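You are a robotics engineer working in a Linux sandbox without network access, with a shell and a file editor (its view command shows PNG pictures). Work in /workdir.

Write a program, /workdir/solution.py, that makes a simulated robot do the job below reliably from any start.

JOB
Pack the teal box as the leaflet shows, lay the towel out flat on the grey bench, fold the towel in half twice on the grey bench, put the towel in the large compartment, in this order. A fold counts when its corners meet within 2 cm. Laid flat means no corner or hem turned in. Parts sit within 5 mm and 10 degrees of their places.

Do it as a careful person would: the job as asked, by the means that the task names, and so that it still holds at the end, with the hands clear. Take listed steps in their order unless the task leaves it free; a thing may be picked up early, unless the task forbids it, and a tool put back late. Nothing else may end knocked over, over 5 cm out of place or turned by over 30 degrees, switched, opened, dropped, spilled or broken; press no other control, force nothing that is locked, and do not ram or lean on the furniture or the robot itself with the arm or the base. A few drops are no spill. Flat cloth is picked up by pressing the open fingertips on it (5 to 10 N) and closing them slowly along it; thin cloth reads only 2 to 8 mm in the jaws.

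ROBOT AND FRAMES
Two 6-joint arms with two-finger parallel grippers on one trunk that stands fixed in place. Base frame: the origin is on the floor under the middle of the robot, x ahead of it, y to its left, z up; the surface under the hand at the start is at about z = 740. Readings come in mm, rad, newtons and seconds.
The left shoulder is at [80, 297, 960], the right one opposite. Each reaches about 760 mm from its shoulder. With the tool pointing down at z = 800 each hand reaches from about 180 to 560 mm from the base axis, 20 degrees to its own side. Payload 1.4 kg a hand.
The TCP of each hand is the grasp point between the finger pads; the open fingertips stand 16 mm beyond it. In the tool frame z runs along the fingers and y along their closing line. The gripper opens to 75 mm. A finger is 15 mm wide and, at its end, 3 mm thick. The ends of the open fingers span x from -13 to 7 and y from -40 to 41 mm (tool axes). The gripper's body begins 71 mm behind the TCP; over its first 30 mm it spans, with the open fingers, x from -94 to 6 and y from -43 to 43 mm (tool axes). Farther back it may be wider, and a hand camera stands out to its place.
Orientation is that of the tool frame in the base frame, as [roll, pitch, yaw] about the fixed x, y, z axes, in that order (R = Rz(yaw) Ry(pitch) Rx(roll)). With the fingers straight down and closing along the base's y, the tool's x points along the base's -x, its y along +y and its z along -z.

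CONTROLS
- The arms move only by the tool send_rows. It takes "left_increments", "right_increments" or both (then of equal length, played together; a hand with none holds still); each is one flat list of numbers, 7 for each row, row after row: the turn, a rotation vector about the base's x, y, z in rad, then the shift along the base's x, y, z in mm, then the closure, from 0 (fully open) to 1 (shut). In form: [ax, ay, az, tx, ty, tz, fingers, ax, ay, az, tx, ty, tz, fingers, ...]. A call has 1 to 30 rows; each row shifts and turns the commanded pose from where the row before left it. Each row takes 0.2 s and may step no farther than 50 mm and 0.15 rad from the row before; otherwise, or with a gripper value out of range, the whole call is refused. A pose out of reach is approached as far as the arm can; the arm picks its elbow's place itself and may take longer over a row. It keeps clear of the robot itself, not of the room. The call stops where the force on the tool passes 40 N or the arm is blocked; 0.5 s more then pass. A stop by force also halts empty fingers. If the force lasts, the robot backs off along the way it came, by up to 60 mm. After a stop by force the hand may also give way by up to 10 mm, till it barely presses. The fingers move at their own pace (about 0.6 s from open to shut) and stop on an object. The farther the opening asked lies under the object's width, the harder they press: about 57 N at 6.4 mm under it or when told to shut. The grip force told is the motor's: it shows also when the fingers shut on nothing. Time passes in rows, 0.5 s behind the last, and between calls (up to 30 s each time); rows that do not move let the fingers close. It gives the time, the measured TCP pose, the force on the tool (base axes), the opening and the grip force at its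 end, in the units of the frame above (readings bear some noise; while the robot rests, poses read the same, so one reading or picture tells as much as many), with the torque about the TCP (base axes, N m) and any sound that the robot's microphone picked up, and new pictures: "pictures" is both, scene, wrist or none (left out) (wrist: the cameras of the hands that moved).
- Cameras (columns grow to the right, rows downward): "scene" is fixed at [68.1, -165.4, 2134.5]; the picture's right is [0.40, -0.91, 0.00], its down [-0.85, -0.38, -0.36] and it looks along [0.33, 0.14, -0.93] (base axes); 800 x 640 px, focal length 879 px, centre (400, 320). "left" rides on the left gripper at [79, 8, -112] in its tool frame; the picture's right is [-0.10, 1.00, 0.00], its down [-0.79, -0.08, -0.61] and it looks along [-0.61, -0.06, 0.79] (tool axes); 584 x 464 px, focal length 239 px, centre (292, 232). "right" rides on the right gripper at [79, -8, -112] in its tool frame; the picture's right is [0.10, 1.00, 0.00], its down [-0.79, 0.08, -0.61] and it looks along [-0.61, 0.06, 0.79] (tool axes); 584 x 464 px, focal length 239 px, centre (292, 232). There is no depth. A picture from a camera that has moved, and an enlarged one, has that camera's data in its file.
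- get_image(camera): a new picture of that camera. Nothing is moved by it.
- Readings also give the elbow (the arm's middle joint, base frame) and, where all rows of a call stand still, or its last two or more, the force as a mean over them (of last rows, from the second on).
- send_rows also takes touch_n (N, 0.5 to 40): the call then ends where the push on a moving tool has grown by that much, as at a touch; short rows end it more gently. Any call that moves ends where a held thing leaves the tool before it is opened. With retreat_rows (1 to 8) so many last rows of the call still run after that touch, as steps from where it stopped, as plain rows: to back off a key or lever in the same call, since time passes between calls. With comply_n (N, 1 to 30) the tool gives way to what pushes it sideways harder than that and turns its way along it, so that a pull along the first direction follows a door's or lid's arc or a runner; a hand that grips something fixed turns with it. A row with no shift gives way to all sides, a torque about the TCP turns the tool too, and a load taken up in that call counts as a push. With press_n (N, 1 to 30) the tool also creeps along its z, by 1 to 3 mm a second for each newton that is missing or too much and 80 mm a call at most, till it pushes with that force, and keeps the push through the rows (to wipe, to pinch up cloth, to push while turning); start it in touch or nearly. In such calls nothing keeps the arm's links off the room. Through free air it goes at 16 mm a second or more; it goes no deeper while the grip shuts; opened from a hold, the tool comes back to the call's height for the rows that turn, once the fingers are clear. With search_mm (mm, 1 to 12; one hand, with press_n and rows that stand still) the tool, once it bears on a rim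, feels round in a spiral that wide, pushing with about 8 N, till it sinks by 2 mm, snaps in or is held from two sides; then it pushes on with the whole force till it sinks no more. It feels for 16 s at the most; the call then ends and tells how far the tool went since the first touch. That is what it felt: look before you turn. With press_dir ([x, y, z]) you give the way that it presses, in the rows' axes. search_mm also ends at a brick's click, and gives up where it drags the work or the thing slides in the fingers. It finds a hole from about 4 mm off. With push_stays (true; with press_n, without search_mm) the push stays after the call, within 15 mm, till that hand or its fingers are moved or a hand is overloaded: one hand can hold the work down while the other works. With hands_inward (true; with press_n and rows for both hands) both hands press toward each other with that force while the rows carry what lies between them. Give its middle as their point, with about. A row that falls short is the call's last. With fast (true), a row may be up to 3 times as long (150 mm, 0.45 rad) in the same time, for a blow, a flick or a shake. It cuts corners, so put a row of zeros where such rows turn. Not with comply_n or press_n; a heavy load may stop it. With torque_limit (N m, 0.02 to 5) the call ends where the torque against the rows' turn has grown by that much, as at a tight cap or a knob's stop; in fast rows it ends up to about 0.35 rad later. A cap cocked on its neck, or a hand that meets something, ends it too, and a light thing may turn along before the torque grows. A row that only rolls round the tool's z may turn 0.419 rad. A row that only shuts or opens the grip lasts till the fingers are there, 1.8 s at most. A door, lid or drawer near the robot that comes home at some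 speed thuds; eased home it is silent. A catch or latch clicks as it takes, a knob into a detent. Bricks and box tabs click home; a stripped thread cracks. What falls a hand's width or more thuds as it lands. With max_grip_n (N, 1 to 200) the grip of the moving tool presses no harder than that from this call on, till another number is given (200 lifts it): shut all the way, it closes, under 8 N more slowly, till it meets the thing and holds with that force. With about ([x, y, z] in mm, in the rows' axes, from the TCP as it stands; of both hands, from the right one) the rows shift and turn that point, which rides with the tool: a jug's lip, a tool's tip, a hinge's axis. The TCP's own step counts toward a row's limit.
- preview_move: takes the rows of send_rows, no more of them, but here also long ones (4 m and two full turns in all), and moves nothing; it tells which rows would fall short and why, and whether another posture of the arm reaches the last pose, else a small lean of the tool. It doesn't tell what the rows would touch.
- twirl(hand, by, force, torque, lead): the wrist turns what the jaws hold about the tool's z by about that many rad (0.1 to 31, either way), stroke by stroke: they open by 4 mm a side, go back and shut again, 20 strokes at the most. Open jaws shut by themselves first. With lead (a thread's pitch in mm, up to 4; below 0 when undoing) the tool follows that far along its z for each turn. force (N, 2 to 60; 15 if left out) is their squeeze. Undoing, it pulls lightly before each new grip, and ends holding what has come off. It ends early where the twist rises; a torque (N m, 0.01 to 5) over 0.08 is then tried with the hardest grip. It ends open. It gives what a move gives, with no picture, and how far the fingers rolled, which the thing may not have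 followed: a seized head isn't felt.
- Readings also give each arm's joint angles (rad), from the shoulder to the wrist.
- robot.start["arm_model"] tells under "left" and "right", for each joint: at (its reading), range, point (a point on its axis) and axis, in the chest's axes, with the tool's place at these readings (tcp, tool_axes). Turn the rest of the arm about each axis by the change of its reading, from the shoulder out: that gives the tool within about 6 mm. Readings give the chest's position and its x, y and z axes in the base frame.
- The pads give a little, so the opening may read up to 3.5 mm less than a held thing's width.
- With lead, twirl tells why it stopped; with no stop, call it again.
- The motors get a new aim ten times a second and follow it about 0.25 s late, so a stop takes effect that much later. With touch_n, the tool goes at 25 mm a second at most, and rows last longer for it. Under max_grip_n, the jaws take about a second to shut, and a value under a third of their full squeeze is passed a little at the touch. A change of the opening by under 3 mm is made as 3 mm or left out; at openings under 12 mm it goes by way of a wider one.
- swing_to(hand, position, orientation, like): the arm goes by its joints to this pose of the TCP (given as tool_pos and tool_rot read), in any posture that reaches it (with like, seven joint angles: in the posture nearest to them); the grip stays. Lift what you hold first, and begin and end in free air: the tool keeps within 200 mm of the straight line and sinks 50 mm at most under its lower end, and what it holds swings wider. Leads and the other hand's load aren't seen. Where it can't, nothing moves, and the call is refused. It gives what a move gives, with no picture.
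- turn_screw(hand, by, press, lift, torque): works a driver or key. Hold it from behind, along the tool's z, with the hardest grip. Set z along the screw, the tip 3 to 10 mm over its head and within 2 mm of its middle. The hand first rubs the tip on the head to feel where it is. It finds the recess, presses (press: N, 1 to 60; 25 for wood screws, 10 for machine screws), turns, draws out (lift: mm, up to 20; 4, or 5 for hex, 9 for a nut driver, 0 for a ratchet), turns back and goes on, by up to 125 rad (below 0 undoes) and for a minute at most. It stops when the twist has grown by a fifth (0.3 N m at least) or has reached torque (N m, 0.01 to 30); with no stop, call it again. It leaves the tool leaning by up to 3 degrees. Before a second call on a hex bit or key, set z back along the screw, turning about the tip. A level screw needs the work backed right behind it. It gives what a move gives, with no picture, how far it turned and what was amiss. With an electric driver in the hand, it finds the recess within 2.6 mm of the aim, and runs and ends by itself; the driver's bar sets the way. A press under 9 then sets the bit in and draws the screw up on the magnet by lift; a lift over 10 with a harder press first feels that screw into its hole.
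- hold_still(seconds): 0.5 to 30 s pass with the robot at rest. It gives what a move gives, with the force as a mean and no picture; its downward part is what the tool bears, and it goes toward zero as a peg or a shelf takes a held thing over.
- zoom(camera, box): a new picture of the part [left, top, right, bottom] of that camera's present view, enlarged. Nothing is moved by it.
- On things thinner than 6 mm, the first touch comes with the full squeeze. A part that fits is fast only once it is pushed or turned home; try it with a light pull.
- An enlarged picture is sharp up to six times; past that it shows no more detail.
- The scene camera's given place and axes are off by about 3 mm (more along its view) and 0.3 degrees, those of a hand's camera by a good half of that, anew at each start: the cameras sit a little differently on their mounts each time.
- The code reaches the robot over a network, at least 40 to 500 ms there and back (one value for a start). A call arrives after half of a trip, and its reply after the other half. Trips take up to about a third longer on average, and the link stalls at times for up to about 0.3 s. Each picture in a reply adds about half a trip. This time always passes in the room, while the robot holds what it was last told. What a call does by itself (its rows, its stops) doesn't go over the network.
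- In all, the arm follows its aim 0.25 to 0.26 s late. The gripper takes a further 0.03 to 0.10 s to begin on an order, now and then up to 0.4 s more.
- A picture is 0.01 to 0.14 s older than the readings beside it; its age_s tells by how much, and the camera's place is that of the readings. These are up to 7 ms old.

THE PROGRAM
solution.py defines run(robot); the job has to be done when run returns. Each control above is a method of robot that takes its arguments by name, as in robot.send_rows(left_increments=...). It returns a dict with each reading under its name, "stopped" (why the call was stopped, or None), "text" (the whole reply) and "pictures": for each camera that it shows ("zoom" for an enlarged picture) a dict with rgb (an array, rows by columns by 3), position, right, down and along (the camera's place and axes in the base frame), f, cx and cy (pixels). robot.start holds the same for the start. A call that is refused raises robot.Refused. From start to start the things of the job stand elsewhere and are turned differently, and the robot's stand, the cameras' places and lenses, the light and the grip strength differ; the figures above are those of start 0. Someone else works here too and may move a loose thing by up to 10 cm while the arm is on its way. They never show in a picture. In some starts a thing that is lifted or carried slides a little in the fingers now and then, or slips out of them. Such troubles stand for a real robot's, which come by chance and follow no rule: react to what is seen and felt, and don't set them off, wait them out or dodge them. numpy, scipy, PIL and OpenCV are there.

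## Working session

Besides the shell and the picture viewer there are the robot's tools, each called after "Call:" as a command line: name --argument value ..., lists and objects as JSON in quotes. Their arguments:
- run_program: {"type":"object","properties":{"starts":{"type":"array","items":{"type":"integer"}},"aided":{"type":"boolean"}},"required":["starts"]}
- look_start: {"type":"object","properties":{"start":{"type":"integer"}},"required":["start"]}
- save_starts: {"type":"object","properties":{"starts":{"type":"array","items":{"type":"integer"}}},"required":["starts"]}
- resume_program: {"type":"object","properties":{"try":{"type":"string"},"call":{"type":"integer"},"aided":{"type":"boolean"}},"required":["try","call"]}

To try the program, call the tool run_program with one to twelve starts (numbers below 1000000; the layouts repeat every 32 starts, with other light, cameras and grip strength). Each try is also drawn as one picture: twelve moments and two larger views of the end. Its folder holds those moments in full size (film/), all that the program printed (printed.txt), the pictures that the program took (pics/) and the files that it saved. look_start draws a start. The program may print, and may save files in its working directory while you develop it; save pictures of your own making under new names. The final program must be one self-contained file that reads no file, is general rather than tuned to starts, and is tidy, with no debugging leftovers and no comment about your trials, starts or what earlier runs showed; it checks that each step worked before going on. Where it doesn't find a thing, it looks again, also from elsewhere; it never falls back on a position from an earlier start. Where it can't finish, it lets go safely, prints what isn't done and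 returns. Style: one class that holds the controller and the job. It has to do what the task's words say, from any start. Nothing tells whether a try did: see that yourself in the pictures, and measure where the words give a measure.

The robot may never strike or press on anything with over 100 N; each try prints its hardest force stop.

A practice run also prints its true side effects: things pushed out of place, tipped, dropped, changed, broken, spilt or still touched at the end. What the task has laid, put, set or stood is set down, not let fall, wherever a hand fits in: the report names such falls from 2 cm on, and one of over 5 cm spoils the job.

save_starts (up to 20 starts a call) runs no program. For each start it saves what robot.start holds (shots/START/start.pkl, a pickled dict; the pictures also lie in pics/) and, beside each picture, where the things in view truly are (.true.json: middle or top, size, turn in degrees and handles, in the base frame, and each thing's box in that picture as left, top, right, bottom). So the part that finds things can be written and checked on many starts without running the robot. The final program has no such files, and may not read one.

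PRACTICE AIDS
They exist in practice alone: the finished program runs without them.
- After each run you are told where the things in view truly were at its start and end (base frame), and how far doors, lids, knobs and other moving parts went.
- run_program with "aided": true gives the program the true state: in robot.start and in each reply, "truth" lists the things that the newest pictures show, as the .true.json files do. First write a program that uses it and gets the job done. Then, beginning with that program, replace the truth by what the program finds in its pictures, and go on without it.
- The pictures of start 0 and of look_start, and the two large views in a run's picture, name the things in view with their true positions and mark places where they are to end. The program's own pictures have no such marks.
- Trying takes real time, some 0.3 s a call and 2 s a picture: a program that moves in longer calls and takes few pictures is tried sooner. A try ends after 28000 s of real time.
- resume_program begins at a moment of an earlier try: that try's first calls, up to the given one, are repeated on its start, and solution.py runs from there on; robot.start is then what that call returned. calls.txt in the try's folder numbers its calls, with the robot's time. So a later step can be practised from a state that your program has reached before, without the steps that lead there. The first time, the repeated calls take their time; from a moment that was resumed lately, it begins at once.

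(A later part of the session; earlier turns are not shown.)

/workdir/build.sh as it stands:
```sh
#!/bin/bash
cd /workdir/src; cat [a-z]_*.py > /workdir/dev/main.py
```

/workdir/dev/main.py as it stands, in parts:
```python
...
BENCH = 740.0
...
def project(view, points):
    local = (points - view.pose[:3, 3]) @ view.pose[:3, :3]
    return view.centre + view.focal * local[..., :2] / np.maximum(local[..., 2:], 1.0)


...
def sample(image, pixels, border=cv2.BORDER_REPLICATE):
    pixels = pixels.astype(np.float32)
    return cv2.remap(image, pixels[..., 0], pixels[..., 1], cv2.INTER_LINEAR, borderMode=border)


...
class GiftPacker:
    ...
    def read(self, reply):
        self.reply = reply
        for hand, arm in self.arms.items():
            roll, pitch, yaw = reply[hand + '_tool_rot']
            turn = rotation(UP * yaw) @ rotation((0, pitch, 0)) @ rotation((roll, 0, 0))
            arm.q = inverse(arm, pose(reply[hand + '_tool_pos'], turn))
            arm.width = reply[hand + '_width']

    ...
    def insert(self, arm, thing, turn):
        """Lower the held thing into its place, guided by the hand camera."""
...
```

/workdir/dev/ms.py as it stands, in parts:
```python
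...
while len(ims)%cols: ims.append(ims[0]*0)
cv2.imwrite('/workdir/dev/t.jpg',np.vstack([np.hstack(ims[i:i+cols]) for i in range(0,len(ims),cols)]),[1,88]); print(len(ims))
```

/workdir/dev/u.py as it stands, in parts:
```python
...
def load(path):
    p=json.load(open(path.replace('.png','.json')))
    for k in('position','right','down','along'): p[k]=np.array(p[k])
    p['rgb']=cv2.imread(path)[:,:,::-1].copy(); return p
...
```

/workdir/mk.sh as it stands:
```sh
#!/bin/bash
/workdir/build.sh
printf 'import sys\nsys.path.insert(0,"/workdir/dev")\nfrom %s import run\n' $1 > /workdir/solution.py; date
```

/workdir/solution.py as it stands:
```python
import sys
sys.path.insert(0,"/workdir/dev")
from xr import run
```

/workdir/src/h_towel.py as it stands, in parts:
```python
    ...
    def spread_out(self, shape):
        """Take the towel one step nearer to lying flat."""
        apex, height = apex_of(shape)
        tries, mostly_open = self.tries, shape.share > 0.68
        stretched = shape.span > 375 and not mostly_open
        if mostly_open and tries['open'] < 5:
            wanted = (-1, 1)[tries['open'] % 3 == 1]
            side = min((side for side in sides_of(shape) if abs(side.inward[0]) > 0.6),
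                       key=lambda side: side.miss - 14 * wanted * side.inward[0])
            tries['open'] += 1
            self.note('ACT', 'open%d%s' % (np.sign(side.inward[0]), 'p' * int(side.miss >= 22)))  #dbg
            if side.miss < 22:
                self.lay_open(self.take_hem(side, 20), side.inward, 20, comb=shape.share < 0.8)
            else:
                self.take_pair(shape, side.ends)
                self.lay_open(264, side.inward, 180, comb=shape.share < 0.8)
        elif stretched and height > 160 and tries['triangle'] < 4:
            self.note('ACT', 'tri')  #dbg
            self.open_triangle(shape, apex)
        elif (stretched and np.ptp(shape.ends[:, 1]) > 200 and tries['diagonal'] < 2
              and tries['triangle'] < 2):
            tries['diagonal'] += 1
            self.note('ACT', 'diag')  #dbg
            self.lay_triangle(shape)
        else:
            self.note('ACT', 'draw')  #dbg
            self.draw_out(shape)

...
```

```bash
cd /workdir && cat > dev/tri.py <<'E'
import glob,re,sys,numpy as np
np.set_printoptions(linewidth=200,precision=0,suppress=True)
for d in sorted(sum((glob.glob('/workdir/runs/'+a+'*') for a in sys.argv[1:]),[])):
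    L=open(d+'/log.txt').read().split('\n'); idx=[i for i,l in enumerate(L) if ' SHAPE ' in l]; prev=''
    for a,b in zip(idx,idx[1:]):
        act=[l.split()[2] for l in L[a:b] if ' ACT ' in l]
        if act==['tri'] and prev!='tri' and 'TOWEL' in L[a+1]:
            c=np.array(eval(re.search(r'\[\[.*\]\]',L[a+1])[0]),float)
            pair=min([(0,2),(1,3)],key=lambda p:np.linalg.norm(c[p[0],:2]-c[p[1],:2])); o=[i for i in range(4) if i not in pair]
            lo,hi=sorted(pair,key=lambda i:c[i,2]); m=c[o].mean(0); out=(c[lo]-m)[:2]; out/=np.linalg.norm(out); lat=np.array([-out[1],out[0]])
            pr=[re.findall(r'\[(.*?)\]',l) for l in L[a:b] if ' press ' in l]; w=[x.split()[3] for x in pr[-1]] if pr else ''
            P=np.array([[float(v) for v in x.split()[:2]] for x in pr[0]]); k=np.linalg.norm(P-c[lo,:2],axis=1).argmin()
            cw=[re.findall(r'\[(.*?)\]',l) for l in L[a:b] if ' carried ' in l]; cw=cw[0][k].split()[-1] if cw else ''
            print(d[-11:],L[a].split()[0],'top-bottom out %3d lat %3d z'%((c[hi]-c[lo])[:2]@out,(c[hi]-c[lo])[:2]@lat),c[lo,2],c[hi,2],'tip-bottom out %3d lat %3d'%((P[k]-c[lo,:2])@out,(P[k]-c[lo,:2])@lat),'LR'[k],w[k],cw,'->',L[b].split()[2])
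        prev=act[0] if act else ''
E
python dev/tri.py 045 036
```

```text
/045_start1 884 top-bottom out   4 lat   6 z 743.0 748.0 tip-bottom out -23 lat  15 L 7.9  -> 0.42
045_start11 766 top-bottom out   5 lat  -6 z 743.0 748.0 tip-bottom out  -5 lat   4 L 5.9 4.4 -> 0.46
045_start11 1173 top-bottom out -18 lat   1 z 743.0 743.0 tip-bottom out -10 lat   1 R 3.7 3.5 -> 0.93
045_start21 652 top-bottom out -18 lat  10 z 743.0 743.0 tip-bottom out -15 lat  14 L 6.9 3.6 -> 0.97
/045_start3 814 top-bottom out -21 lat   9 z 743.0 748.0 tip-bottom out -17 lat -10 R 8.2  -> 0.46
/045_start3 1106 top-bottom out -11 lat -10 z 743.0 750.0 tip-bottom out -12 lat   4 L 5.9 5.5 -> 0.46
/045_start3 1430 top-bottom out   4 lat   6 z 743.0 747.0 tip-bottom out  -7 lat   9 L 9.  -> 0.43
045_start30 673 top-bottom out  18 lat   8 z 743.0 743.0 tip-bottom out  43 lat  13 R 6.6 7.3 -> 0.91
/045_start4 738 top-bottom out  11 lat -36 z 744.0 748.0 tip-bottom out -14 lat -23 L 3.8 3.8 -> 0.96
/045_start4 1274 top-bottom out   5 lat  -9 z 747.0 752.0 tip-bottom out  -9 lat   1 L 4.3 3.8 -> 0.46
/045_start5 766 top-bottom out -17 lat   2 z 743.0 743.0 tip-bottom out -15 lat   6 L 6.2 5.7 -> 0.47
/045_start5 1064 top-bottom out -17 lat -13 z 746.0 749.0 tip-bottom out -13 lat   3 L 5.7 5.2 -> 0.77
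/045_start6 559 top-bottom out -29 lat  28 z 743.0 749.0 tip-bottom out -13 lat  13 L 4.8 4.6 -> 0.97
/045_start6 1080 top-bottom out  -9 lat -11 z 743.0 750.0 tip-bottom out  -8 lat  -3 R 7.4 4.4 -> 0.46
/045_start6 1369 top-bottom out   5 lat   7 z 744.0 751.0 tip-bottom out   0 lat   4 R 7. 6.5 -> 0.45
/045_start7 1236 top-bottom out  33 lat -29 z 742.0 746.0 tip-bottom out  23 lat -24 L 3.5 3.5 -> 0.97
/045_start8 751 top-bottom out   6 lat   6 z 745.0 760.0 tip-bottom out  -1 lat  -4 R 4.2 4.2 -> 0.47
/045_start9 721 top-bottom out  31 lat  -9 z 743.0 744.0 tip-bottom out  13 lat -19 R 5.9 2.4 -> 0.94
```

```bash
cd /workdir && sed -i "s/elif stretched and height > 160 and tries\['triangle'\] < 4:/elif stretched and height > 160 and tries['triangle'] < 2:/" src/h_towel.py && ./build.sh && cat > dev/ly.py <<'E'
import sys,glob,pickle; sys.path.insert(0,'/workdir/dev')
from main import *
ims=[]
for f in sorted(sum((glob.glob('/workdir/runs/'+a+'*/ly_*.pkl') for a in sys.argv[1:]),[])):
    view,near,along,inward,folds,T=pickle.load(open(f,'rb'))
    z=BENCH+20+4*(folds==3)
    u,v=np.meshgrid(np.arange(100,-30,-.4),np.arange(60,-30,-.4),indexing='ij')
    P=np.dstack([near+u[...,None]*along+v[...,None]*inward,np.full(u.shape,z)])
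    im=np.uint8(np.clip(sample(view.image,project(view,P))[:,:,::-1]*1.5,0,255)).copy()
    T=np.array(T); E=np.linalg.norm(T[:,None,:2]-T[:,:2],axis=2).max()
    cv2.putText(im,f[14:].replace('_start','s').replace('/ly','')[:-4],(2,14),0,.45,(0,255,255),1); cv2.putText(im,'E%d'%E,(2,34),0,.6,(0,255,255),2)
    ims.append(im)
while len(ims)%8: ims.append(ims[0]*0)
cv2.imwrite('/workdir/dev/t.jpg',np.vstack([np.hstack(ims[i:i+8]) for i in range(0,len(ims),8)]))
E
python dev/ly.py 049 050
```

```text
(no output)
```

View /workdir/dev/t.jpg

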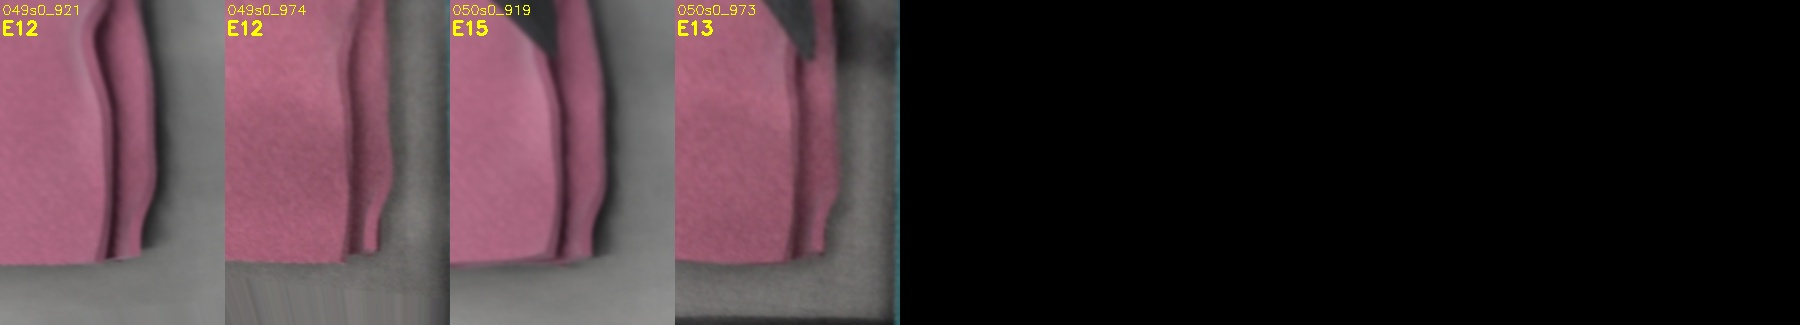

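```bash
cd /workdir && ./mk.sh main
```

```text
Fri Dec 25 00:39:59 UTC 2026
```

Call:
run_program --starts '[12,14,15,17,18,19,20,22,23,24]' --aided true

```text
start 12: the program ran to its end; ended at 1149 s after 563 calls; force stops 0; side effects: none; picture: runs/051_start12/film.png
truly, at the start (base frame, mm): foam inlay middle [636.0, 63.0, 750.0], turned -89.0 degrees; orange lotion bottle middle [347.0, 80.0, 772.0], turned 87.0 degrees; blue lotion bottle middle [451.0, 100.0, 772.0], turned 75.0 degrees; green lotion bottle middle [384.0, 138.0, 772.0], turned -81.0 degrees; red lotion bottle middle [318.0, 190.0, 772.0], turned -52.0 degrees; purple wrapped soap middle [321.0, 28.0, 762.0], turned 38.0 degrees; pink wrapped soap middle [527.0, 105.0, 762.0], turned 78.0 degrees; cream wrapped soap middle [465.0, 184.0, 762.0], turned -146.0 degrees; towel middle [450.0, -136.0, 764.0], its own corners [[440.0, -62.0, 759.0], [489.0, -129.0, 743.0], [478.0, -67.0, 743.0], [346.0, -209.0, 744.0]], 22% lying open; grey bench top [645.0, -280.0, 740.0], turned -90.0 degrees; large compartment top [442.0, 330.0, 744.0], turned -90.0 degrees; teal box middle [490.0, 330.0, 758.0], turned -90.0 degrees; white mailer right inner wall middle [360.0, 571.0, 741.0], turned to 0.0 degrees (shut 90.0, open 0.0); pink sample box middle [495.0, 555.0, 748.0], turned 0.0 degrees
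truly, at the end (base frame, mm): foam inlay middle [589.0, 328.0, 754.0], turned -90.0 degrees; orange lotion bottle middle [609.0, 399.0, 776.0], turned 101.0 degrees; blue lotion bottle middle [610.0, 350.0, 776.0], turned 150.0 degrees; green lotion bottle middle [609.0, 304.0, 776.0], turned -52.0 degrees; red lotion bottle middle [611.0, 258.0, 776.0], turned -38.0 degrees; purple wrapped soap middle [568.0, 390.0, 766.0], turned 90.0 degrees; pink wrapped soap middle [566.0, 327.0, 766.0], turned 90.0 degrees; cream wrapped soap middle [568.0, 266.0, 766.0], turned -91.0 degrees; towel middle [433.0, 336.0, 757.0], its own corners [[351.0, 276.0, 753.0], [357.0, 276.0, 747.0], [366.0, 279.0, 765.0], [359.0, 264.0, 766.0]], 26% lying open; grey bench top [645.0, -280.0, 740.0], turned -90.0 degrees; large compartment top [441.0, 328.0, 744.0], turned -90.0 degrees; white mailer right inner wall middle [360.0, 571.0, 741.0], turned to 0.0 degrees (shut 90.0, open 0.0); white mailer right wall top middle [360.0, 605.0, 741.0], turned to 0.0 degrees (shut 90.0, open 0.0); white mailer right outer wall middle [360.0, 640.0, 741.0], turned to -0.0 degrees (shut 90.0, open 0.0); white mailer right back ear middle [447.0, 650.0, 741.0], turned to 0.0 degrees (shut 90.0, open 0.0); pink sample box middle [495.0, 555.0, 748.0], turned 0.0 degrees
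truly, parts that move: white mailer right inner wall turns from 90 (shut) to 0 (open) degrees: 0 at the start, 0 to 0 on the way, 0 at the end; white mailer right wall top turns from 90 (shut) to 0 (open) degrees: 0 at the start, 0 to 0 on the way, 0 at the end; white mailer right outer wall turns from 90 (shut) to 0 (open) degrees: -0 at the start, -0 to -0 on the way, -0 at the end; white mailer right back ear turns from 90 (shut) to 0 (open) degrees: 0 at the start, 0 to 0 on the way, 0 at the end; white mailer right front ear turns from 90 (shut) to 0 (open) degrees: -0 at the start, -0 to -0 on the way, -0 at the end; white mailer front wall turns from 90 (shut) to 0 (open) degrees: 0 at the start, 0 to 0 on the way, 0 at the end; white mailer right lid wing turns from 90 (shut) to 0 (open) degrees: 0 at the start, 0 to 0 on the way, 0 at the end; white mailer back wall turns from 90 (shut) to 0 (open) degrees: -0 at the start, -0 to -0 on the way, -0 at the end
the fingers caught two layers
the fingers caught two layers
the fingers did not catch the towel
Done: the box is packed and the folded towel lies in it.

start 14: the program ran to its end; ended at 1412 s after 673 calls; force stops 0; side effects: none; picture: runs/051_start14/film.png
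truly, at the start (base frame, mm): foam inlay middle [556.0, 191.0, 750.0], turned -91.0 degrees; orange lotion bottle middle [279.0, 181.0, 772.0], turned 32.0 degrees; blue lotion bottle middle [452.0, 275.0, 772.0], turned -92.0 degrees; green lotion bottle middle [418.0, 217.0, 772.0], turned -20.0 degrees; red lotion bottle middle [217.0, 141.0, 772.0], turned -126.0 degrees; purple wrapped soap middle [343.0, 161.0, 762.0], turned -52.0 degrees; pink wrapped soap middle [357.0, 236.0, 762.0], turned -157.0 degrees; cream wrapped soap middle [240.0, 286.0, 762.0], turned 135.0 degrees; towel middle [417.0, -34.0, 762.0], its own corners [[383.0, 41.0, 751.0], [459.0, -16.0, 742.0], [451.0, 48.0, 743.0], [328.0, -145.0, 743.0]], 25% lying open; grey bench top [545.0, -180.0, 740.0], turned -90.0 degrees; large compartment top [342.0, 430.0, 744.0], turned -90.0 degrees; teal box middle [390.0, 430.0, 758.0], turned -90.0 degrees; gift box leaflet middle [757.0, 303.0, 873.0], turned -97.0 degrees; pink sample box middle [395.0, 655.0, 748.0], turned 0.0 degrees
truly, at the end (base frame, mm): foam inlay middle [489.0, 427.0, 754.0], turned -91.0 degrees; orange lotion bottle middle [510.0, 497.0, 776.0], turned -122.0 degrees; blue lotion bottle middle [510.0, 450.0, 776.0], turned -90.0 degrees; green lotion bottle middle [512.0, 403.0, 776.0], turned -4.0 degrees; red lotion bottle middle [511.0, 356.0, 776.0], turned -111.0 degrees; purple wrapped soap middle [468.0, 490.0, 766.0], turned -91.0 degrees; pink wrapped soap middle [468.0, 428.0, 766.0], turned -90.0 degrees; cream wrapped soap middle [468.0, 365.0, 766.0], turned 90.0 degrees; towel middle [330.0, 431.0, 756.0], its own corners [[260.0, 374.0, 765.0], [257.0, 357.0, 764.0], [253.0, 364.0, 752.0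], [252.0, 368.0, 747.0]], 26% lying open; grey bench top [545.0, -180.0, 740.0], turned -90.0 degrees; large compartment top [339.0, 428.0, 744.0], turned -91.0 degrees; white mailer right inner wall middle [260.0, 671.0, 741.0], turned to 0.0 degrees (shut 90.0, open 0.0); white mailer right wall top middle [260.0, 705.0, 741.0], turned to 0.0 degrees (shut 90.0, open 0.0); white mailer right outer wall middle [260.0, 740.0, 741.0], turned to -0.0 degrees (shut 90.0, open 0.0); pink sample box middle [395.0, 655.0, 748.0], turned 0.0 degrees; white mailer right back ear middle [346.0, 750.0, 741.0], turned to 0.0 degrees (shut 90.0, open 0.0)
truly, parts that move: white mailer right inner wall turns from 90 (shut) to 0 (open) degrees: 0 at the start, 0 to 0 on the way, 0 at the end; white mailer right front ear turns from 90 (shut) to 0 (open) degrees: -0 at the start, -0 to -0 on the way, -0 at the end; white mailer right wall top turns from 90 (shut) to 0 (open) degrees: 0 at the start, 0 to 0 on the way, 0 at the end; white mailer right outer wall turns from 90 (shut) to 0 (open) degrees: -0 at the start, -0 to -0 on the way, -0 at the end; white mailer right lid wing turns from 90 (shut) to 0 (open) degrees: 0 at the start, 0 to 0 on the way, 0 at the end; white mailer right back ear turns from 90 (shut) to 0 (open) degrees: 0 at the start, 0 to 0 on the way, 0 at the end
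the arm was stopped: stopped in row 5 (left hand): the held thing left the tool; the commanded pose is now the measured one
the arm was stopped: stopped in row 8 (left hand): the held thing left the tool; the commanded pose is now the measured one
the fingers caught two layers
the fingers caught two layers
the fingers caught two layers
the fingers caught two layers
Done: the box is packed and the folded towel lies in it.

start 15: the program ran to its end; ended at 3103 s after 1250 calls; force stops 0; side effects: none; picture: runs/051_start15/film.png
truly, at the start (base frame, mm): foam inlay middle [540.0, 119.0, 750.0], turned -91.0 degrees; orange lotion bottle middle [230.0, 82.0, 772.0], turned -169.0 degrees; blue lotion bottle middle [622.0, 44.0, 772.0], turned -78.0 degrees; green lotion bottle middle [319.0, 164.0, 772.0], turned 138.0 degrees; red lotion bottle middle [230.0, 228.0, 772.0], turned 164.0 degrees; purple wrapped soap middle [370.0, 231.0, 762.0], turned 52.0 degrees; pink wrapped soap middle [436.0, 171.0, 762.0], turned 101.0 degrees; cream wrapped soap middle [244.0, 172.0, 762.0], turned -17.0 degrees; towel middle [384.0, -100.0, 761.0], its own corners [[354.0, -40.0, 762.0], [417.0, -88.0, 742.0], [399.0, -23.0, 743.0], [293.0, -209.0, 743.0]], 24% lying open; grey bench top [545.0, -230.0, 740.0], turned -90.0 degrees; large compartment top [342.0, 380.0, 744.0], turned -90.0 degrees; teal box middle [390.0, 380.0, 758.0], turned -90.0 degrees; pink sample box middle [395.0, 605.0, 748.0], turned 0.0 degrees
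truly, at the end (base frame, mm): foam inlay middle [489.0, 377.0, 754.0], turned -90.0 degrees; orange lotion bottle middle [510.0, 447.0, 776.0], turned -64.0 degrees; blue lotion bottle middle [510.0, 400.0, 776.0], turned -52.0 degrees; green lotion bottle middle [512.0, 355.0, 776.0], turned 126.0 degrees; red lotion bottle middle [510.0, 308.0, 776.0], turned -153.0 degrees; purple wrapped soap middle [467.0, 441.0, 766.0], turned 89.0 degrees; pink wrapped soap middle [469.0, 376.0, 766.0], turned 90.0 degrees; cream wrapped soap middle [468.0, 316.0, 766.0], turned 90.0 degrees; towel middle [332.0, 381.0, 757.0], its own corners [[263.0, 322.0, 772.0], [261.0, 299.0, 758.0], [255.0, 315.0, 752.0], [263.0, 313.0, 748.0]], 26% lying open; grey bench top [545.0, -230.0, 740.0], turned -90.0 degrees; large compartment top [341.0, 378.0, 744.0], turned -90.0 degrees; white mailer right inner wall middle [260.0, 621.0, 741.0], turned to 0.0 degrees (shut 90.0, open 0.0); white mailer right wall top middle [260.0, 655.0, 741.0], turned to 0.0 degrees (shut 90.0, open 0.0); white mailer right outer wall middle [260.0, 690.0, 741.0], turned to -0.0 degrees (shut 90.0, open 0.0); white mailer right back ear middle [347.0, 700.0, 741.0], turned to 0.0 degrees (shut 90.0, open 0.0); pink sample box middle [395.0, 605.0, 748.0], turned 0.0 degrees
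truly, parts that move: white mailer right inner wall turns from 90 (shut) to 0 (open) degrees: 0 at the start, 0 to 0 on the way, 0 at the end; white mailer right wall top turns from 90 (shut) to 0 (open) degrees: 0 at the start, 0 to 0 on the way, 0 at the end; white mailer right outer wall turns from 90 (shut) to 0 (open) degrees: -0 at the start, -0 to -0 on the way, -0 at the end; white mailer right back ear turns from 90 (shut) to 0 (open) degrees: 0 at the start, 0 to 0 on the way, 0 at the end; white mailer right front ear turns from 90 (shut) to 0 (open) degrees: -0 at the start, -0 to -0 on the way, -0 at the end; white mailer front wall turns from 90 (shut) to 0 (open) degrees: 0 at the start, 0 to 0 on the way, 0 at the end; white mailer right lid wing turns from 90 (shut) to 0 (open) degrees: 0 at the start, 0 to 0 on the way, 0 at the end
the fingers caught two layers
the fingers caught two layers
the fingers caught two layers
the fingers caught two layers
the fingers caught two layers
the fingers caught two layers
the fingers caught two layers
the fingers caught two layers
the fingers caught two layers
the fingers caught two layers
the fingers caught two layers
the fingers caught two layers
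the fingers caught two layers
the fingers caught two layers
Done: the box is packed and the folded towel lies in it.

start 17: the program ran to its end; ended at 2566 s after 953 calls; force stops 0; side effects: none; picture: runs/051_start17/film.png
truly, at the start (base frame, mm): foam inlay middle [533.0, 82.0, 750.0], turned -98.0 degrees; orange lotion bottle middle [196.0, 20.0, 772.0], turned 67.0 degrees; blue lotion bottle middle [442.0, 63.0, 772.0], turned 75.0 degrees; green lotion bottle middle [427.0, 127.0, 772.0], turned -69.0 degrees; red lotion bottle middle [333.0, 47.0, 772.0], turned 31.0 degrees; purple wrapped soap middle [343.0, 134.0, 762.0], turned -5.0 degrees; pink wrapped soap middle [411.0, 175.0, 762.0], turned -169.0 degrees; cream wrapped soap middle [247.0, 175.0, 762.0], turned -118.0 degrees; towel middle [433.0, -145.0, 761.0], its own corners [[436.0, -79.0, 762.0], [472.0, -142.0, 743.0], [504.0, -87.0, 743.0], [297.0, -198.0, 743.0]], 25% lying open; large compartment top [342.0, 330.0, 744.0], turned -90.0 degrees; white mailer right inner wall middle [260.0, 571.0, 741.0], turned to 0.0 degrees (shut 90.0, open 0.0); white mailer right wall top middle [260.0, 605.0, 741.0], turned to 0.0 degrees (shut 90.0, open 0.0); pink sample box middle [395.0, 555.0, 748.0], turned 0.0 degrees; white mailer right outer wall middle [260.0, 640.0, 741.0], turned to -0.0 degrees (shut 90.0, open 0.0); teal box middle [390.0, 330.0, 758.0], turned -90.0 degrees; white mailer right front ear middle [173.0, 650.0, 741.0], turned to -0.0 degrees (shut 90.0, open 0.0)
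truly, at the end (base frame, mm): foam inlay middle [488.0, 331.0, 754.0], turned -91.0 degrees; orange lotion bottle middle [509.0, 400.0, 776.0], turned -129.0 degrees; blue lotion bottle middle [511.0, 353.0, 776.0], turned 105.0 degrees; green lotion bottle middle [509.0, 307.0, 776.0], turned 6.0 degrees; red lotion bottle middle [508.0, 261.0, 776.0], turned 61.0 degrees; purple wrapped soap middle [467.0, 393.0, 766.0], turned 89.0 degrees; pink wrapped soap middle [466.0, 331.0, 766.0], turned -91.0 degrees; cream wrapped soap middle [466.0, 268.0, 766.0], turned -91.0 degrees; towel middle [337.0, 331.0, 756.0], its own corners [[263.0, 263.0, 752.0], [263.0, 262.0, 769.0], [262.0, 274.0, 766.0], [262.0, 268.0, 747.0]], 26% lying open; grey bench top [545.0, -280.0, 740.0], turned -90.0 degrees; large compartment top [340.0, 332.0, 744.0], turned -91.0 degrees; white mailer right inner wall middle [260.0, 571.0, 741.0], turned to 0.0 degrees (shut 90.0, open 0.0); white mailer right wall top middle [260.0, 605.0, 741.0], turned to 0.0 degrees (shut 90.0, open 0.0); white mailer right outer wall middle [260.0, 640.0, 741.0], turned to -0.0 degrees (shut 90.0, open 0.0); white mailer right back ear middle [347.0, 650.0, 741.0], turned to 0.0 degrees (shut 90.0, open 0.0); pink sample box middle [395.0, 555.0, 748.0], turned 0.0 degrees
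truly, parts that move: white mailer right inner wall turns from 90 (shut) to 0 (open) degrees: 0 at the start, 0 to 0 on the way, 0 at the end; white mailer right wall top turns from 90 (shut) to 0 (open) degrees: 0 at the start, 0 to 0 on the way, 0 at the end; white mailer right outer wall turns from 90 (shut) to 0 (open) degrees: -0 at the start, -0 to -0 on the way, -0 at the end; white mailer right front ear turns from 90 (shut) to 0 (open) degrees: -0 at the start, -0 to -0 on the way, -0 at the end; white mailer front wall turns from 90 (shut) to 0 (open) degrees: 0 at the start, 0 to 0 on the way, 0 at the end; white mailer right lid wing turns from 90 (shut) to 0 (open) degrees: 0 at the start, 0 to 0 on the way, 0 at the end; white mailer right back ear turns from 90 (shut) to 0 (open) degrees: 0 at the start, 0 to 0 on the way, 0 at the end
the inlay is not where it was
the fingers caught two layers
the arm does not reach that far
the fingers caught two layers
the fingers caught two layers
the left hand does not reach the towel there
the left hand does not reach the towel there
the fingers caught two layers
the fingers caught two layers
Done: the box is packed and the folded towel lies in it.

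start 18: the program ran to its end; ended at 1353 s after 654 calls; force stops 0; side effects: none; picture: runs/051_start18/film.png
truly, at the start (base frame, mm): foam inlay middle [654.0, 134.0, 750.0], turned -96.0 degrees; orange lotion bottle middle [369.0, 141.0, 772.0], turned -93.0 degrees; blue lotion bottle middle [444.0, 213.0, 772.0], turned 147.0 degrees; green lotion bottle middle [491.0, 113.0, 772.0], turned -79.0 degrees; red lotion bottle middle [317.0, 89.0, 772.0], turned 9.0 degrees; purple wrapped soap middle [428.0, 111.0, 762.0], turned -66.0 degrees; pink wrapped soap middle [550.0, 189.0, 762.0], turned -30.0 degrees; cream wrapped soap middle [351.0, 211.0, 762.0], turned 23.0 degrees; towel middle [465.0, -103.0, 761.0], its own corners [[439.0, -42.0, 761.0], [497.0, -86.0, 742.0], [478.0, -37.0, 743.0], [366.0, -202.0, 744.0]], 23% lying open; grey bench top [645.0, -230.0, 740.0], turned -90.0 degrees; large compartment top [442.0, 380.0, 744.0], turned -90.0 degrees; teal box middle [490.0, 380.0, 758.0], turned -90.0 degrees; white mailer right inner wall middle [360.0, 621.0, 741.0], turned to 0.0 degrees (shut 90.0, open 0.0)
truly, at the end (base frame, mm): foam inlay middle [589.0, 377.0, 754.0], turned -90.0 degrees; orange lotion bottle middle [609.0, 448.0, 776.0], turned -87.0 degrees; blue lotion bottle middle [610.0, 400.0, 776.0], turned 178.0 degrees; green lotion bottle middle [609.0, 352.0, 776.0], turned -49.0 degrees; red lotion bottle middle [609.0, 305.0, 776.0], turned 84.0 degrees; purple wrapped soap middle [566.0, 440.0, 766.0], turned -90.0 degrees; pink wrapped soap middle [568.0, 376.0, 766.0], turned -90.0 degrees; cream wrapped soap middle [568.0, 313.0, 766.0], turned 90.0 degrees; towel middle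 [438.0, 384.0, 757.0], its own corners [[365.0, 314.0, 762.0], [364.0, 328.0, 765.0], [362.0, 322.0, 747.0], [355.0, 322.0, 752.0]], 26% lying open; grey bench top [645.0, -230.0, 740.0], turned -90.0 degrees; large compartment top [441.0, 378.0, 744.0], turned -90.0 degrees; white mailer right front ear middle [273.0, 700.0, 741.0], turned to -0.0 degrees (shut 90.0, open 0.0); white mailer right inner wall middle [360.0, 621.0, 741.0], turned to 0.0 degrees (shut 90.0, open 0.0); white mailer right wall top middle [360.0, 655.0, 741.0], turned to 0.0 degrees (shut 90.0, open 0.0); white mailer right outer wall middle [360.0, 690.0, 741.0], turned to -0.0 degrees (shut 90.0, open 0.0); white mailer front wall middle [272.0, 810.0, 741.0], turned to 0.0 degrees (shut 90.0, open 0.0)
truly, parts that move: white mailer right inner wall turns from 90 (shut) to 0 (open) degrees: 0 at the start, 0 to 0 on the way, 0 at the end; white mailer right front ear turns from 90 (shut) to 0 (open) degrees: -0 at the start, -0 to -0 on the way, -0 at the end; white mailer right wall top turns from 90 (shut) to 0 (open) degrees: 0 at the start, 0 to 0 on the way, 0 at the end; white mailer right outer wall turns from 90 (shut) to 0 (open) degrees: -0 at the start, -0 to -0 on the way, -0 at the end; white mailer front wall turns from 90 (shut) to 0 (open) degrees: 0 at the start, 0 to 0 on the way, 0 at the end; white mailer right lid wing turns from 90 (shut) to 0 (open) degrees: 0 at the start, 0 to 0 on the way, 0 at the end; white mailer right back ear turns from 90 (shut) to 0 (open) degrees: 0 at the start, 0 to 0 on the way, 0 at the end
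the arm does not reach that far
the arm does not reach that far
the arm does not reach that far
the arm does not reach that far
the arm does not reach that far
the arm does not reach that far
the arm does not reach that far
the arm does not reach that far
the arm does not reach that far
the arm does not reach that far
the arm does not reach that far
the fingers did not catch the towel
Done: the box is packed and the folded towel lies in it.

start 19: the program ran to its end; ended at 1066 s after 515 calls; force stops 0; side effects: none; picture: runs/051_start19/film.png
truly, at the start (base frame, mm): foam inlay middle [585.0, 127.0, 750.0], turned -84.0 degrees; orange lotion bottle middle [392.0, 231.0, 772.0], turned 36.0 degrees; blue lotion bottle middle [462.0, 122.0, 772.0], turned -117.0 degrees; green lotion bottle middle [333.0, 233.0, 772.0], turned 134.0 degrees; red lotion bottle middle [277.0, 175.0, 772.0], turned 175.0 degrees; purple wrapped soap middle [400.0, 142.0, 762.0], turned -154.0 degrees; pink wrapped soap middle [464.0, 226.0, 762.0], turned -90.0 degrees; cream wrapped soap middle [326.0, 112.0, 762.0], turned 33.0 degrees; towel middle [448.0, -71.0, 762.0], its own corners [[435.0, -3.0, 761.0], [489.0, -62.0, 742.0], [490.0, -1.0, 743.0], [343.0, -172.0, 743.0]], 25% lying open; grey bench top [595.0, -230.0, 740.0], turned -90.0 degrees; large compartment top [392.0, 380.0, 744.0], turned -90.0 degrees; teal box middle [440.0, 380.0, 758.0], turned -90.0 degrees
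truly, at the end (base frame, mm): foam inlay middle [540.0, 380.0, 754.0], turned -90.0 degrees; orange lotion bottle middle [561.0, 449.0, 776.0], turned 80.0 degrees; blue lotion bottle middle [561.0, 403.0, 776.0], turned -85.0 degrees; green lotion bottle middle [560.0, 357.0, 776.0], turned 150.0 degrees; red lotion bottle middle [561.0, 309.0, 776.0], turned -137.0 degrees; purple wrapped soap middle [519.0, 443.0, 766.0], turned -90.0 degrees; pink wrapped soap middle [519.0, 379.0, 766.0], turned -90.0 degrees; cream wrapped soap middle [519.0, 317.0, 766.0], turned 90.0 degrees; towel middle [387.0, 388.0, 757.0], its own corners [[315.0, 312.0, 759.0], [312.0, 325.0, 764.0], [311.0, 331.0, 747.0], [308.0, 330.0, 753.0]], 25% lying open; grey bench top [595.0, -230.0, 740.0], turned -90.0 degrees; large compartment top [390.0, 379.0, 744.0], turned -90.0 degrees; white mailer right front ear middle [223.0, 700.0, 741.0], turned to -0.0 degrees (shut 90.0, open 0.0); white mailer right inner wall middle [310.0, 621.0, 741.0], turned to 0.0 degrees (shut 90.0, open 0.0); white mailer right wall top middle [310.0, 655.0, 741.0], turned to 0.0 degrees (shut 90.0, open 0.0); white mailer right outer wall middle [310.0, 690.0, 741.0], turned to -0.0 degrees (shut 90.0, open 0.0); white mailer front wall middle [222.0, 810.0, 741.0], turned to 0.0 degrees (shut 90.0, open 0.0)
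truly, parts that move: white mailer right outer wall turns from 90 (shut) to 0 (open) degrees: -0 at the start, -0 to -0 on the way, -0 at the end; white mailer front wall turns from 90 (shut) to 0 (open) degrees: 0 at the start, 0 to 0 on the way, 0 at the end; white mailer right back ear turns from 90 (shut) to 0 (open) degrees: 0 at the start, 0 to 0 on the way, 0 at the end; white mailer right front ear turns from 90 (shut) to 0 (open) degrees: -0 at the start, -0 to -0 on the way, -0 at the end; white mailer right inner wall turns from 90 (shut) to 0 (open) degrees: 0 at the start, 0 to 0 on the way, 0 at the end; white mailer right wall top turns from 90 (shut) to 0 (open) degrees: 0 at the start, 0 to 0 on the way, 0 at the end; white mailer right lid wing turns from 90 (shut) to 0 (open) degrees: 0 at the start, 0 to 0 on the way, 0 at the end
Done: the box is packed and the folded towel lies in it.

start 20: the program ran to its end; ended at 1239 s after 560 calls; force stops 0; side effects: none; picture: runs/051_start20/film.png
truly, at the start (base frame, mm): foam inlay middle [546.0, 94.0, 750.0], turned -97.0 degrees; orange lotion bottle middle [262.0, 113.0, 772.0], turned -52.0 degrees; blue lotion bottle middle [457.0, 63.0, 772.0], turned -83.0 degrees; green lotion bottle middle [338.0, 81.0, 772.0], turned -124.0 degrees; red lotion bottle middle [301.0, 168.0, 772.0], turned 106.0 degrees; purple wrapped soap middle [367.0, 173.0, 762.0], turned 144.0 degrees; pink wrapped soap middle [439.0, 162.0, 762.0], turned -44.0 degrees; cream wrapped soap middle [241.0, 179.0, 762.0], turned -123.0 degrees; towel middle [370.0, -124.0, 763.0], its own corners [[350.0, -41.0, 749.0], [410.0, -116.0, 743.0], [415.0, -59.0, 743.0], [263.0, -204.0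, 743.0]], 23% lying open; grey bench top [545.0, -280.0, 740.0], turned -90.0 degrees; large compartment top [342.0, 330.0, 744.0], turned -90.0 degrees; teal box middle [390.0, 330.0, 758.0], turned -90.0 degrees; gift box leaflet middle [745.0, 173.0, 873.0], turned -86.0 degrees; pink sample box middle [395.0, 555.0, 748.0], turned 0.0 degrees
truly, at the end (base frame, mm): foam inlay middle [490.0, 325.0, 754.0], turned -90.0 degrees; orange lotion bottle middle [510.0, 397.0, 776.0], turned 54.0 degrees; blue lotion bottle middle [511.0, 348.0, 776.0], turned -50.0 degrees; green lotion bottle middle [512.0, 301.0, 776.0], turned -82.0 degrees; red lotion bottle middle [512.0, 255.0, 776.0], turned 122.0 degrees; purple wrapped soap middle [467.0, 388.0, 766.0], turned 90.0 degrees; pink wrapped soap middle [467.0, 325.0, 766.0], turned -90.0 degrees; cream wrapped soap middle [467.0, 263.0, 766.0], turned -90.0 degrees; towel middle [335.0, 330.0, 757.0], its own corners [[264.0, 259.0, 765.0], [261.0, 272.0, 771.0], [265.0, 265.0, 747.0], [263.0, 262.0, 755.0]], 26% lying open; grey bench top [545.0, -280.0, 740.0], turned -90.0 degrees; large compartment top [341.0, 328.0, 744.0], turned -90.0 degrees; white mailer right inner wall middle [260.0, 571.0, 741.0], turned to 0.0 degrees (shut 90.0, open 0.0); white mailer right wall top middle [260.0, 605.0, 741.0], turned to 0.0 degrees (shut 90.0, open 0.0); white mailer right outer wall middle [260.0, 640.0, 741.0], turned to -0.0 degrees (shut 90.0, open 0.0); white mailer middle [260.0, 760.0, 741.0], turned -90.0 degrees; white mailer right back ear middle [347.0, 650.0, 741.0], turned to 0.0 degrees (shut 90.0, open 0.0)
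truly, parts that move: white mailer right inner wall turns from 90 (shut) to 0 (open) degrees: 0 at the start, 0 to 0 on the way, 0 at the end; white mailer right wall top turns from 90 (shut) to 0 (open) degrees: 0 at the start, 0 to 0 on the way, 0 at the end; white mailer right outer wall turns from 90 (shut) to 0 (open) degrees: -0 at the start, -0 to -0 on the way, -0 at the end; white mailer right back ear turns from 90 (shut) to 0 (open) degrees: 0 at the start, 0 to 0 on the way, 0 at the end; white mailer right front ear turns from 90 (shut) to 0 (open) degrees: -0 at the start, -0 to -0 on the way, -0 at the end; white mailer front wall turns from 90 (shut) to 0 (open) degrees: 0 at the start, 0 to 0 on the way, 0 at the end; white mailer right lid wing turns from 90 (shut) to 0 (open) degrees: 0 at the start, 0 to 0 on the way, 0 at the end
the fingers caught two layers
the fingers caught two layers
the fingers caught two layers
the fingers caught two layers
Done: the box is packed and the folded towel lies in it.

start 22: the program ran to its end; ended at 1370 s after 630 calls; force stops 0; side effects: none; picture: runs/051_start22/film.png
truly, at the start (base frame, mm): foam inlay middle [618.0, 113.0, 750.0], turned -91.0 degrees; orange lotion bottle middle [265.0, 234.0, 772.0], turned 69.0 degrees; blue lotion bottle middle [313.0, 112.0, 772.0], turned 82.0 degrees; green lotion bottle middle [492.0, 182.0, 772.0], turned -134.0 degrees; red lotion bottle middle [363.0, 129.0, 772.0], turned 76.0 degrees; purple wrapped soap middle [387.0, 186.0, 762.0], turned -94.0 degrees; pink wrapped soap middle [515.0, 124.0, 762.0], turned -144.0 degrees; cream wrapped soap middle [328.0, 195.0, 762.0], turned 168.0 degrees; towel middle [450.0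, -68.0, 762.0], its own corners [[432.0, 1.0, 762.0], [487.0, -59.0, 742.0], [480.0, -5.0, 743.0], [347.0, -167.0, 743.0]], 23% lying open; grey bench top [595.0, -230.0, 740.0], turned -90.0 degrees; large compartment top [392.0, 380.0, 744.0], turned -90.0 degrees; teal box middle [440.0, 380.0, 758.0], turned -90.0 degrees; yellow t-shirt middle [497.0, -440.0, 762.0], its own corners (two of the hem, then the upper outer ends) [[446.0, -463.0, 743.0], [501.0, -434.0, 742.0], [529.0, -502.0, 741.0], [453.0, -325.0, 741.0]], the middle of its top edge [542.0, -405.0, 742.0], 22% lying open
truly, at the end (base frame, mm): foam inlay middle [540.0, 380.0, 754.0], turned -90.0 degrees; orange lotion bottle middle [563.0, 450.0, 776.0], turned -172.0 degrees; blue lotion bottle middle [563.0, 402.0, 776.0], turned 111.0 degrees; green lotion bottle middle [563.0, 356.0, 776.0], turned -118.0 degrees; red lotion bottle middle [563.0, 310.0, 776.0], turned 93.0 degrees; purple wrapped soap middle [518.0, 443.0, 766.0], turned -90.0 degrees; pink wrapped soap middle [520.0, 381.0, 766.0], turned -90.0 degrees; cream wrapped soap middle [518.0, 317.0, 766.0], turned -90.0 degrees; towel middle [387.0, 385.0, 757.0], its own corners [[326.0, 306.0, 758.0], [309.0, 319.0, 756.0], [312.0, 319.0, 747.0], [318.0, 320.0, 770.0]], 26% lying open; grey bench top [595.0, -230.0, 740.0], turned -90.0 degrees; large compartment top [391.0, 380.0, 744.0], turned -90.0 degrees; white mailer right inner wall middle [310.0, 621.0, 741.0], turned to 0.0 degrees (shut 90.0, open 0.0); white mailer right wall top middle [310.0, 655.0, 741.0], turned to 0.0 degrees (shut 90.0, open 0.0); white mailer right outer wall middle [310.0, 690.0, 741.0], turned to -0.0 degrees (shut 90.0, open 0.0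); white mailer right back ear middle [397.0, 700.0, 741.0], turned to 0.0 degrees (shut 90.0, open 0.0); pink sample box middle [445.0, 605.0, 748.0], turned 0.0 degrees
truly, parts that move: white mailer right outer wall turns from 90 (shut) to 0 (open) degrees: -0 at the start, -0 to -0 on the way, -0 at the end; white mailer right back ear turns from 90 (shut) to 0 (open) degrees: 0 at the start, 0 to 0 on the way, 0 at the end; white mailer right inner wall turns from 90 (shut) to 0 (open) degrees: 0 at the start, 0 to 0 on the way, 0 at the end; white mailer right wall top turns from 90 (shut) to 0 (open) degrees: 0 at the start, 0 to 0 on the way, 0 at the end; white mailer right lid wing turns from 90 (shut) to 0 (open) degrees: 0 at the start, 0 to 0 on the way, 0 at the end; white mailer right front ear turns from 90 (shut) to 0 (open) degrees: -0 at the start, -0 to -0 on the way, -0 at the end; white mailer front wall turns from 90 (shut) to 0 (open) degrees: 0 at the start, 0 to 0 on the way, 0 at the end
Done: the box is packed and the folded towel lies in it.

start 23: the program ran to its end; ended at 1365 s after 587 calls; force stops 0; side effects: none; picture: runs/051_start23/film.png
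truly, at the start (base frame, mm): foam inlay middle [609.0, 199.0, 750.0], turned -96.0 degrees; orange lotion bottle middle [410.0, 178.0, 772.0], turned -133.0 degrees; blue lotion bottle middle [501.0, 172.0, 772.0], turned -69.0 degrees; green lotion bottle middle [380.0, 231.0, 772.0], turned -157.0 degrees; red lotion bottle middle [308.0, 284.0, 772.0], turned -135.0 degrees; purple wrapped soap middle [416.0, 291.0, 762.0], turned 142.0 degrees; pink wrapped soap middle [490.0, 269.0, 762.0], turned 132.0 degrees; cream wrapped soap middle [322.0, 203.0, 762.0], turned -92.0 degrees; towel middle [417.0, -48.0, 762.0], its own corners [[391.0, 14.0, 753.0], [451.0, -33.0, 743.0], [420.0, 14.0, 743.0], [322.0, -158.0, 745.0]], 23% lying open; grey bench top [595.0, -180.0, 740.0], turned -90.0 degrees; large compartment top [392.0, 430.0, 744.0], turned -90.0 degrees; teal box middle [440.0, 430.0, 758.0], turned -90.0 degrees; pink sample box middle [445.0, 655.0, 748.0], turned 0.0 degrees
truly, at the end (base frame, mm): foam inlay middle [539.0, 428.0, 754.0], turned -90.0 degrees; orange lotion bottle middle [559.0, 497.0, 776.0], turned -72.0 degrees; blue lotion bottle middle [561.0, 450.0, 776.0], turned -53.0 degrees; green lotion bottle middle [561.0, 403.0, 776.0], turned -143.0 degrees; red lotion bottle middle [562.0, 356.0, 776.0], turned -133.0 degrees; purple wrapped soap middle [516.0, 491.0, 766.0], turned 90.0 degrees; pink wrapped soap middle [517.0, 427.0, 766.0], turned 90.0 degrees; cream wrapped soap middle [516.0, 366.0, 766.0], turned -90.0 degrees; towel middle [388.0, 433.0, 757.0], its own corners [[310.0, 376.0, 766.0], [315.0, 369.0, 751.0], [307.0, 380.0, 754.0], [312.0, 359.0, 758.0]], 26% lying open; grey bench top [595.0,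 -180.0, 740.0], turned -90.0 degrees; large compartment top [390.0, 430.0, 744.0], turned -90.0 degrees; white mailer right front ear middle [223.0, 750.0, 741.0], turned to -0.0 degrees (shut 90.0, open 0.0); white mailer right inner wall middle [310.0, 671.0, 741.0], turned to 0.0 degrees (shut 90.0, open 0.0); white mailer right wall top middle [310.0, 705.0, 741.0], turned to 0.0 degrees (shut 90.0, open 0.0); white mailer right outer wall middle [310.0, 740.0, 741.0], turned to -0.0 degrees (shut 90.0, open 0.0); white mailer right back ear middle [396.0, 750.0, 741.0], turned to 0.0 degrees (shut 90.0, open 0.0)
truly, parts that move: white mailer right inner wall turns from 90 (shut) to 0 (open) degrees: 0 at the start, 0 to 0 on the way, 0 at the end; white mailer right wall top turns from 90 (shut) to 0 (open) degrees: 0 at the start, 0 to 0 on the way, 0 at the end; white mailer right outer wall turns from 90 (shut) to 0 (open) degrees: -0 at the start, -0 to -0 on the way, -0 at the end; white mailer right back ear turns from 90 (shut) to 0 (open) degrees: 0 at the start, 0 to 0 on the way, 0 at the end; white mailer right front ear turns from 90 (shut) to 0 (open) degrees: -0 at the start, -0 to -0 on the way, -0 at the end; white mailer right lid wing turns from 90 (shut) to 0 (open) degrees: 0 at the start, 0 to 0 on the way, 0 at the end; white mailer front wall turns from 90 (shut) to 0 (open) degrees: 0 at the start, 0 to 0 on the way, 0 at the end
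the fingers caught two layers
Done: the box is packed and the folded towel lies in it.

start 24: the program ran to its end; ended at 3680 s after 1462 calls; force stops 0; side effects: none; picture: runs/051_start24/film.png
truly, at the start (base frame, mm): foam inlay middle [587.0, 208.0, 750.0], turned -90.0 degrees; orange lotion bottle middle [318.0, 242.0, 772.0], turned 87.0 degrees; blue lotion bottle middle [267.0, 188.0, 772.0], turned -22.0 degrees; green lotion bottle middle [671.0, 121.0, 772.0], turned 160.0 degrees; red lotion bottle middle [410.0, 231.0, 772.0], turned 21.0 degrees; purple wrapped soap middle [511.0, 189.0, 762.0], turned -93.0 degrees; pink wrapped soap middle [467.0, 261.0, 762.0], turned 60.0 degrees; cream wrapped soap middle [418.0, 177.0, 762.0], turned 12.0 degrees; towel middle [418.0, 5.0, 762.0], its own corners [[404.0, 78.0, 753.0], [457.0, 10.0, 742.0], [456.0, 79.0, 743.0], [303.0, -84.0, 743.0]], 24% lying open; grey bench top [595.0, -180.0, 740.0], turned -90.0 degrees; large compartment top [392.0, 430.0, 744.0], turned -90.0 degrees; teal box middle [440.0, 430.0, 758.0], turned -90.0 degrees
truly, at the end (base frame, mm): foam inlay middle [538.0, 426.0, 754.0], turned -91.0 degrees; orange lotion bottle middle [559.0, 496.0, 776.0], turned 177.0 degrees; blue lotion bottle middle [559.0, 448.0, 776.0], turned 67.0 degrees; green lotion bottle middle [558.0, 401.0, 776.0], turned 174.0 degrees; red lotion bottle middle [560.0, 354.0, 776.0], turned 84.0 degrees; purple wrapped soap middle [516.0, 489.0, 766.0], turned -91.0 degrees; pink wrapped soap middle [515.0, 425.0, 766.0], turned 89.0 degrees; cream wrapped soap middle [514.0, 362.0, 766.0], turned 90.0 degrees; towel middle [386.0, 429.0, 757.0],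 its own corners [[324.0, 353.0, 765.0], [316.0, 366.0, 766.0], [317.0, 352.0, 747.0], [320.0, 355.0, 755.0]], 26% lying open; grey bench top [595.0, -180.0, 740.0], turned -90.0 degrees; large compartment top [390.0, 429.0, 744.0], turned -91.0 degrees; white mailer right inner wall middle [310.0, 671.0, 741.0], turned to 0.0 degrees (shut 90.0, open 0.0); white mailer right wall top middle [310.0, 705.0, 741.0], turned to 0.0 degrees (shut 90.0, open 0.0); white mailer right outer wall middle [310.0, 740.0, 741.0], turned to -0.0 degrees (shut 90.0, open 0.0); white mailer right back ear middle [396.0, 750.0, 741.0], turned to 0.0 degrees (shut 90.0, open 0.0); pink sample box middle [445.0, 655.0, 748.0], turned 0.0 degrees
truly, parts that move: white mailer right inner wall turns from 90 (shut) to 0 (open) degrees: 0 at the start, 0 to 0 on the way, 0 at the end; white mailer right wall top turns from 90 (shut) to 0 (open) degrees: 0 at the start, 0 to 0 on the way, 0 at the end; white mailer right outer wall turns from 90 (shut) to 0 (open) degrees: -0 at the start, -0 to -0 on the way, -0 at the end; white mailer right back ear turns from 90 (shut) to 0 (open) degrees: 0 at the start, 0 to 0 on the way, 0 at the end; white mailer right lid wing turns from 90 (shut) to 0 (open) degrees: 0 at the start, 0 to 0 on the way, 0 at the end; white mailer right front ear turns from 90 (shut) to 0 (open) degrees: -0 at the start, -0 to -0 on the way, -0 at the end; white mailer front wall turns from 90 (shut) to 0 (open) degrees: 0 at the start, 0 to 0 on the way, 0 at the end
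the fingers did not catch the towel
the fingers caught two layers
the fingers did not catch the towel
the fingers caught two layers
the fingers caught two layers
the fingers caught two layers
Done: the box is packed and the folded towel lies in it.
```

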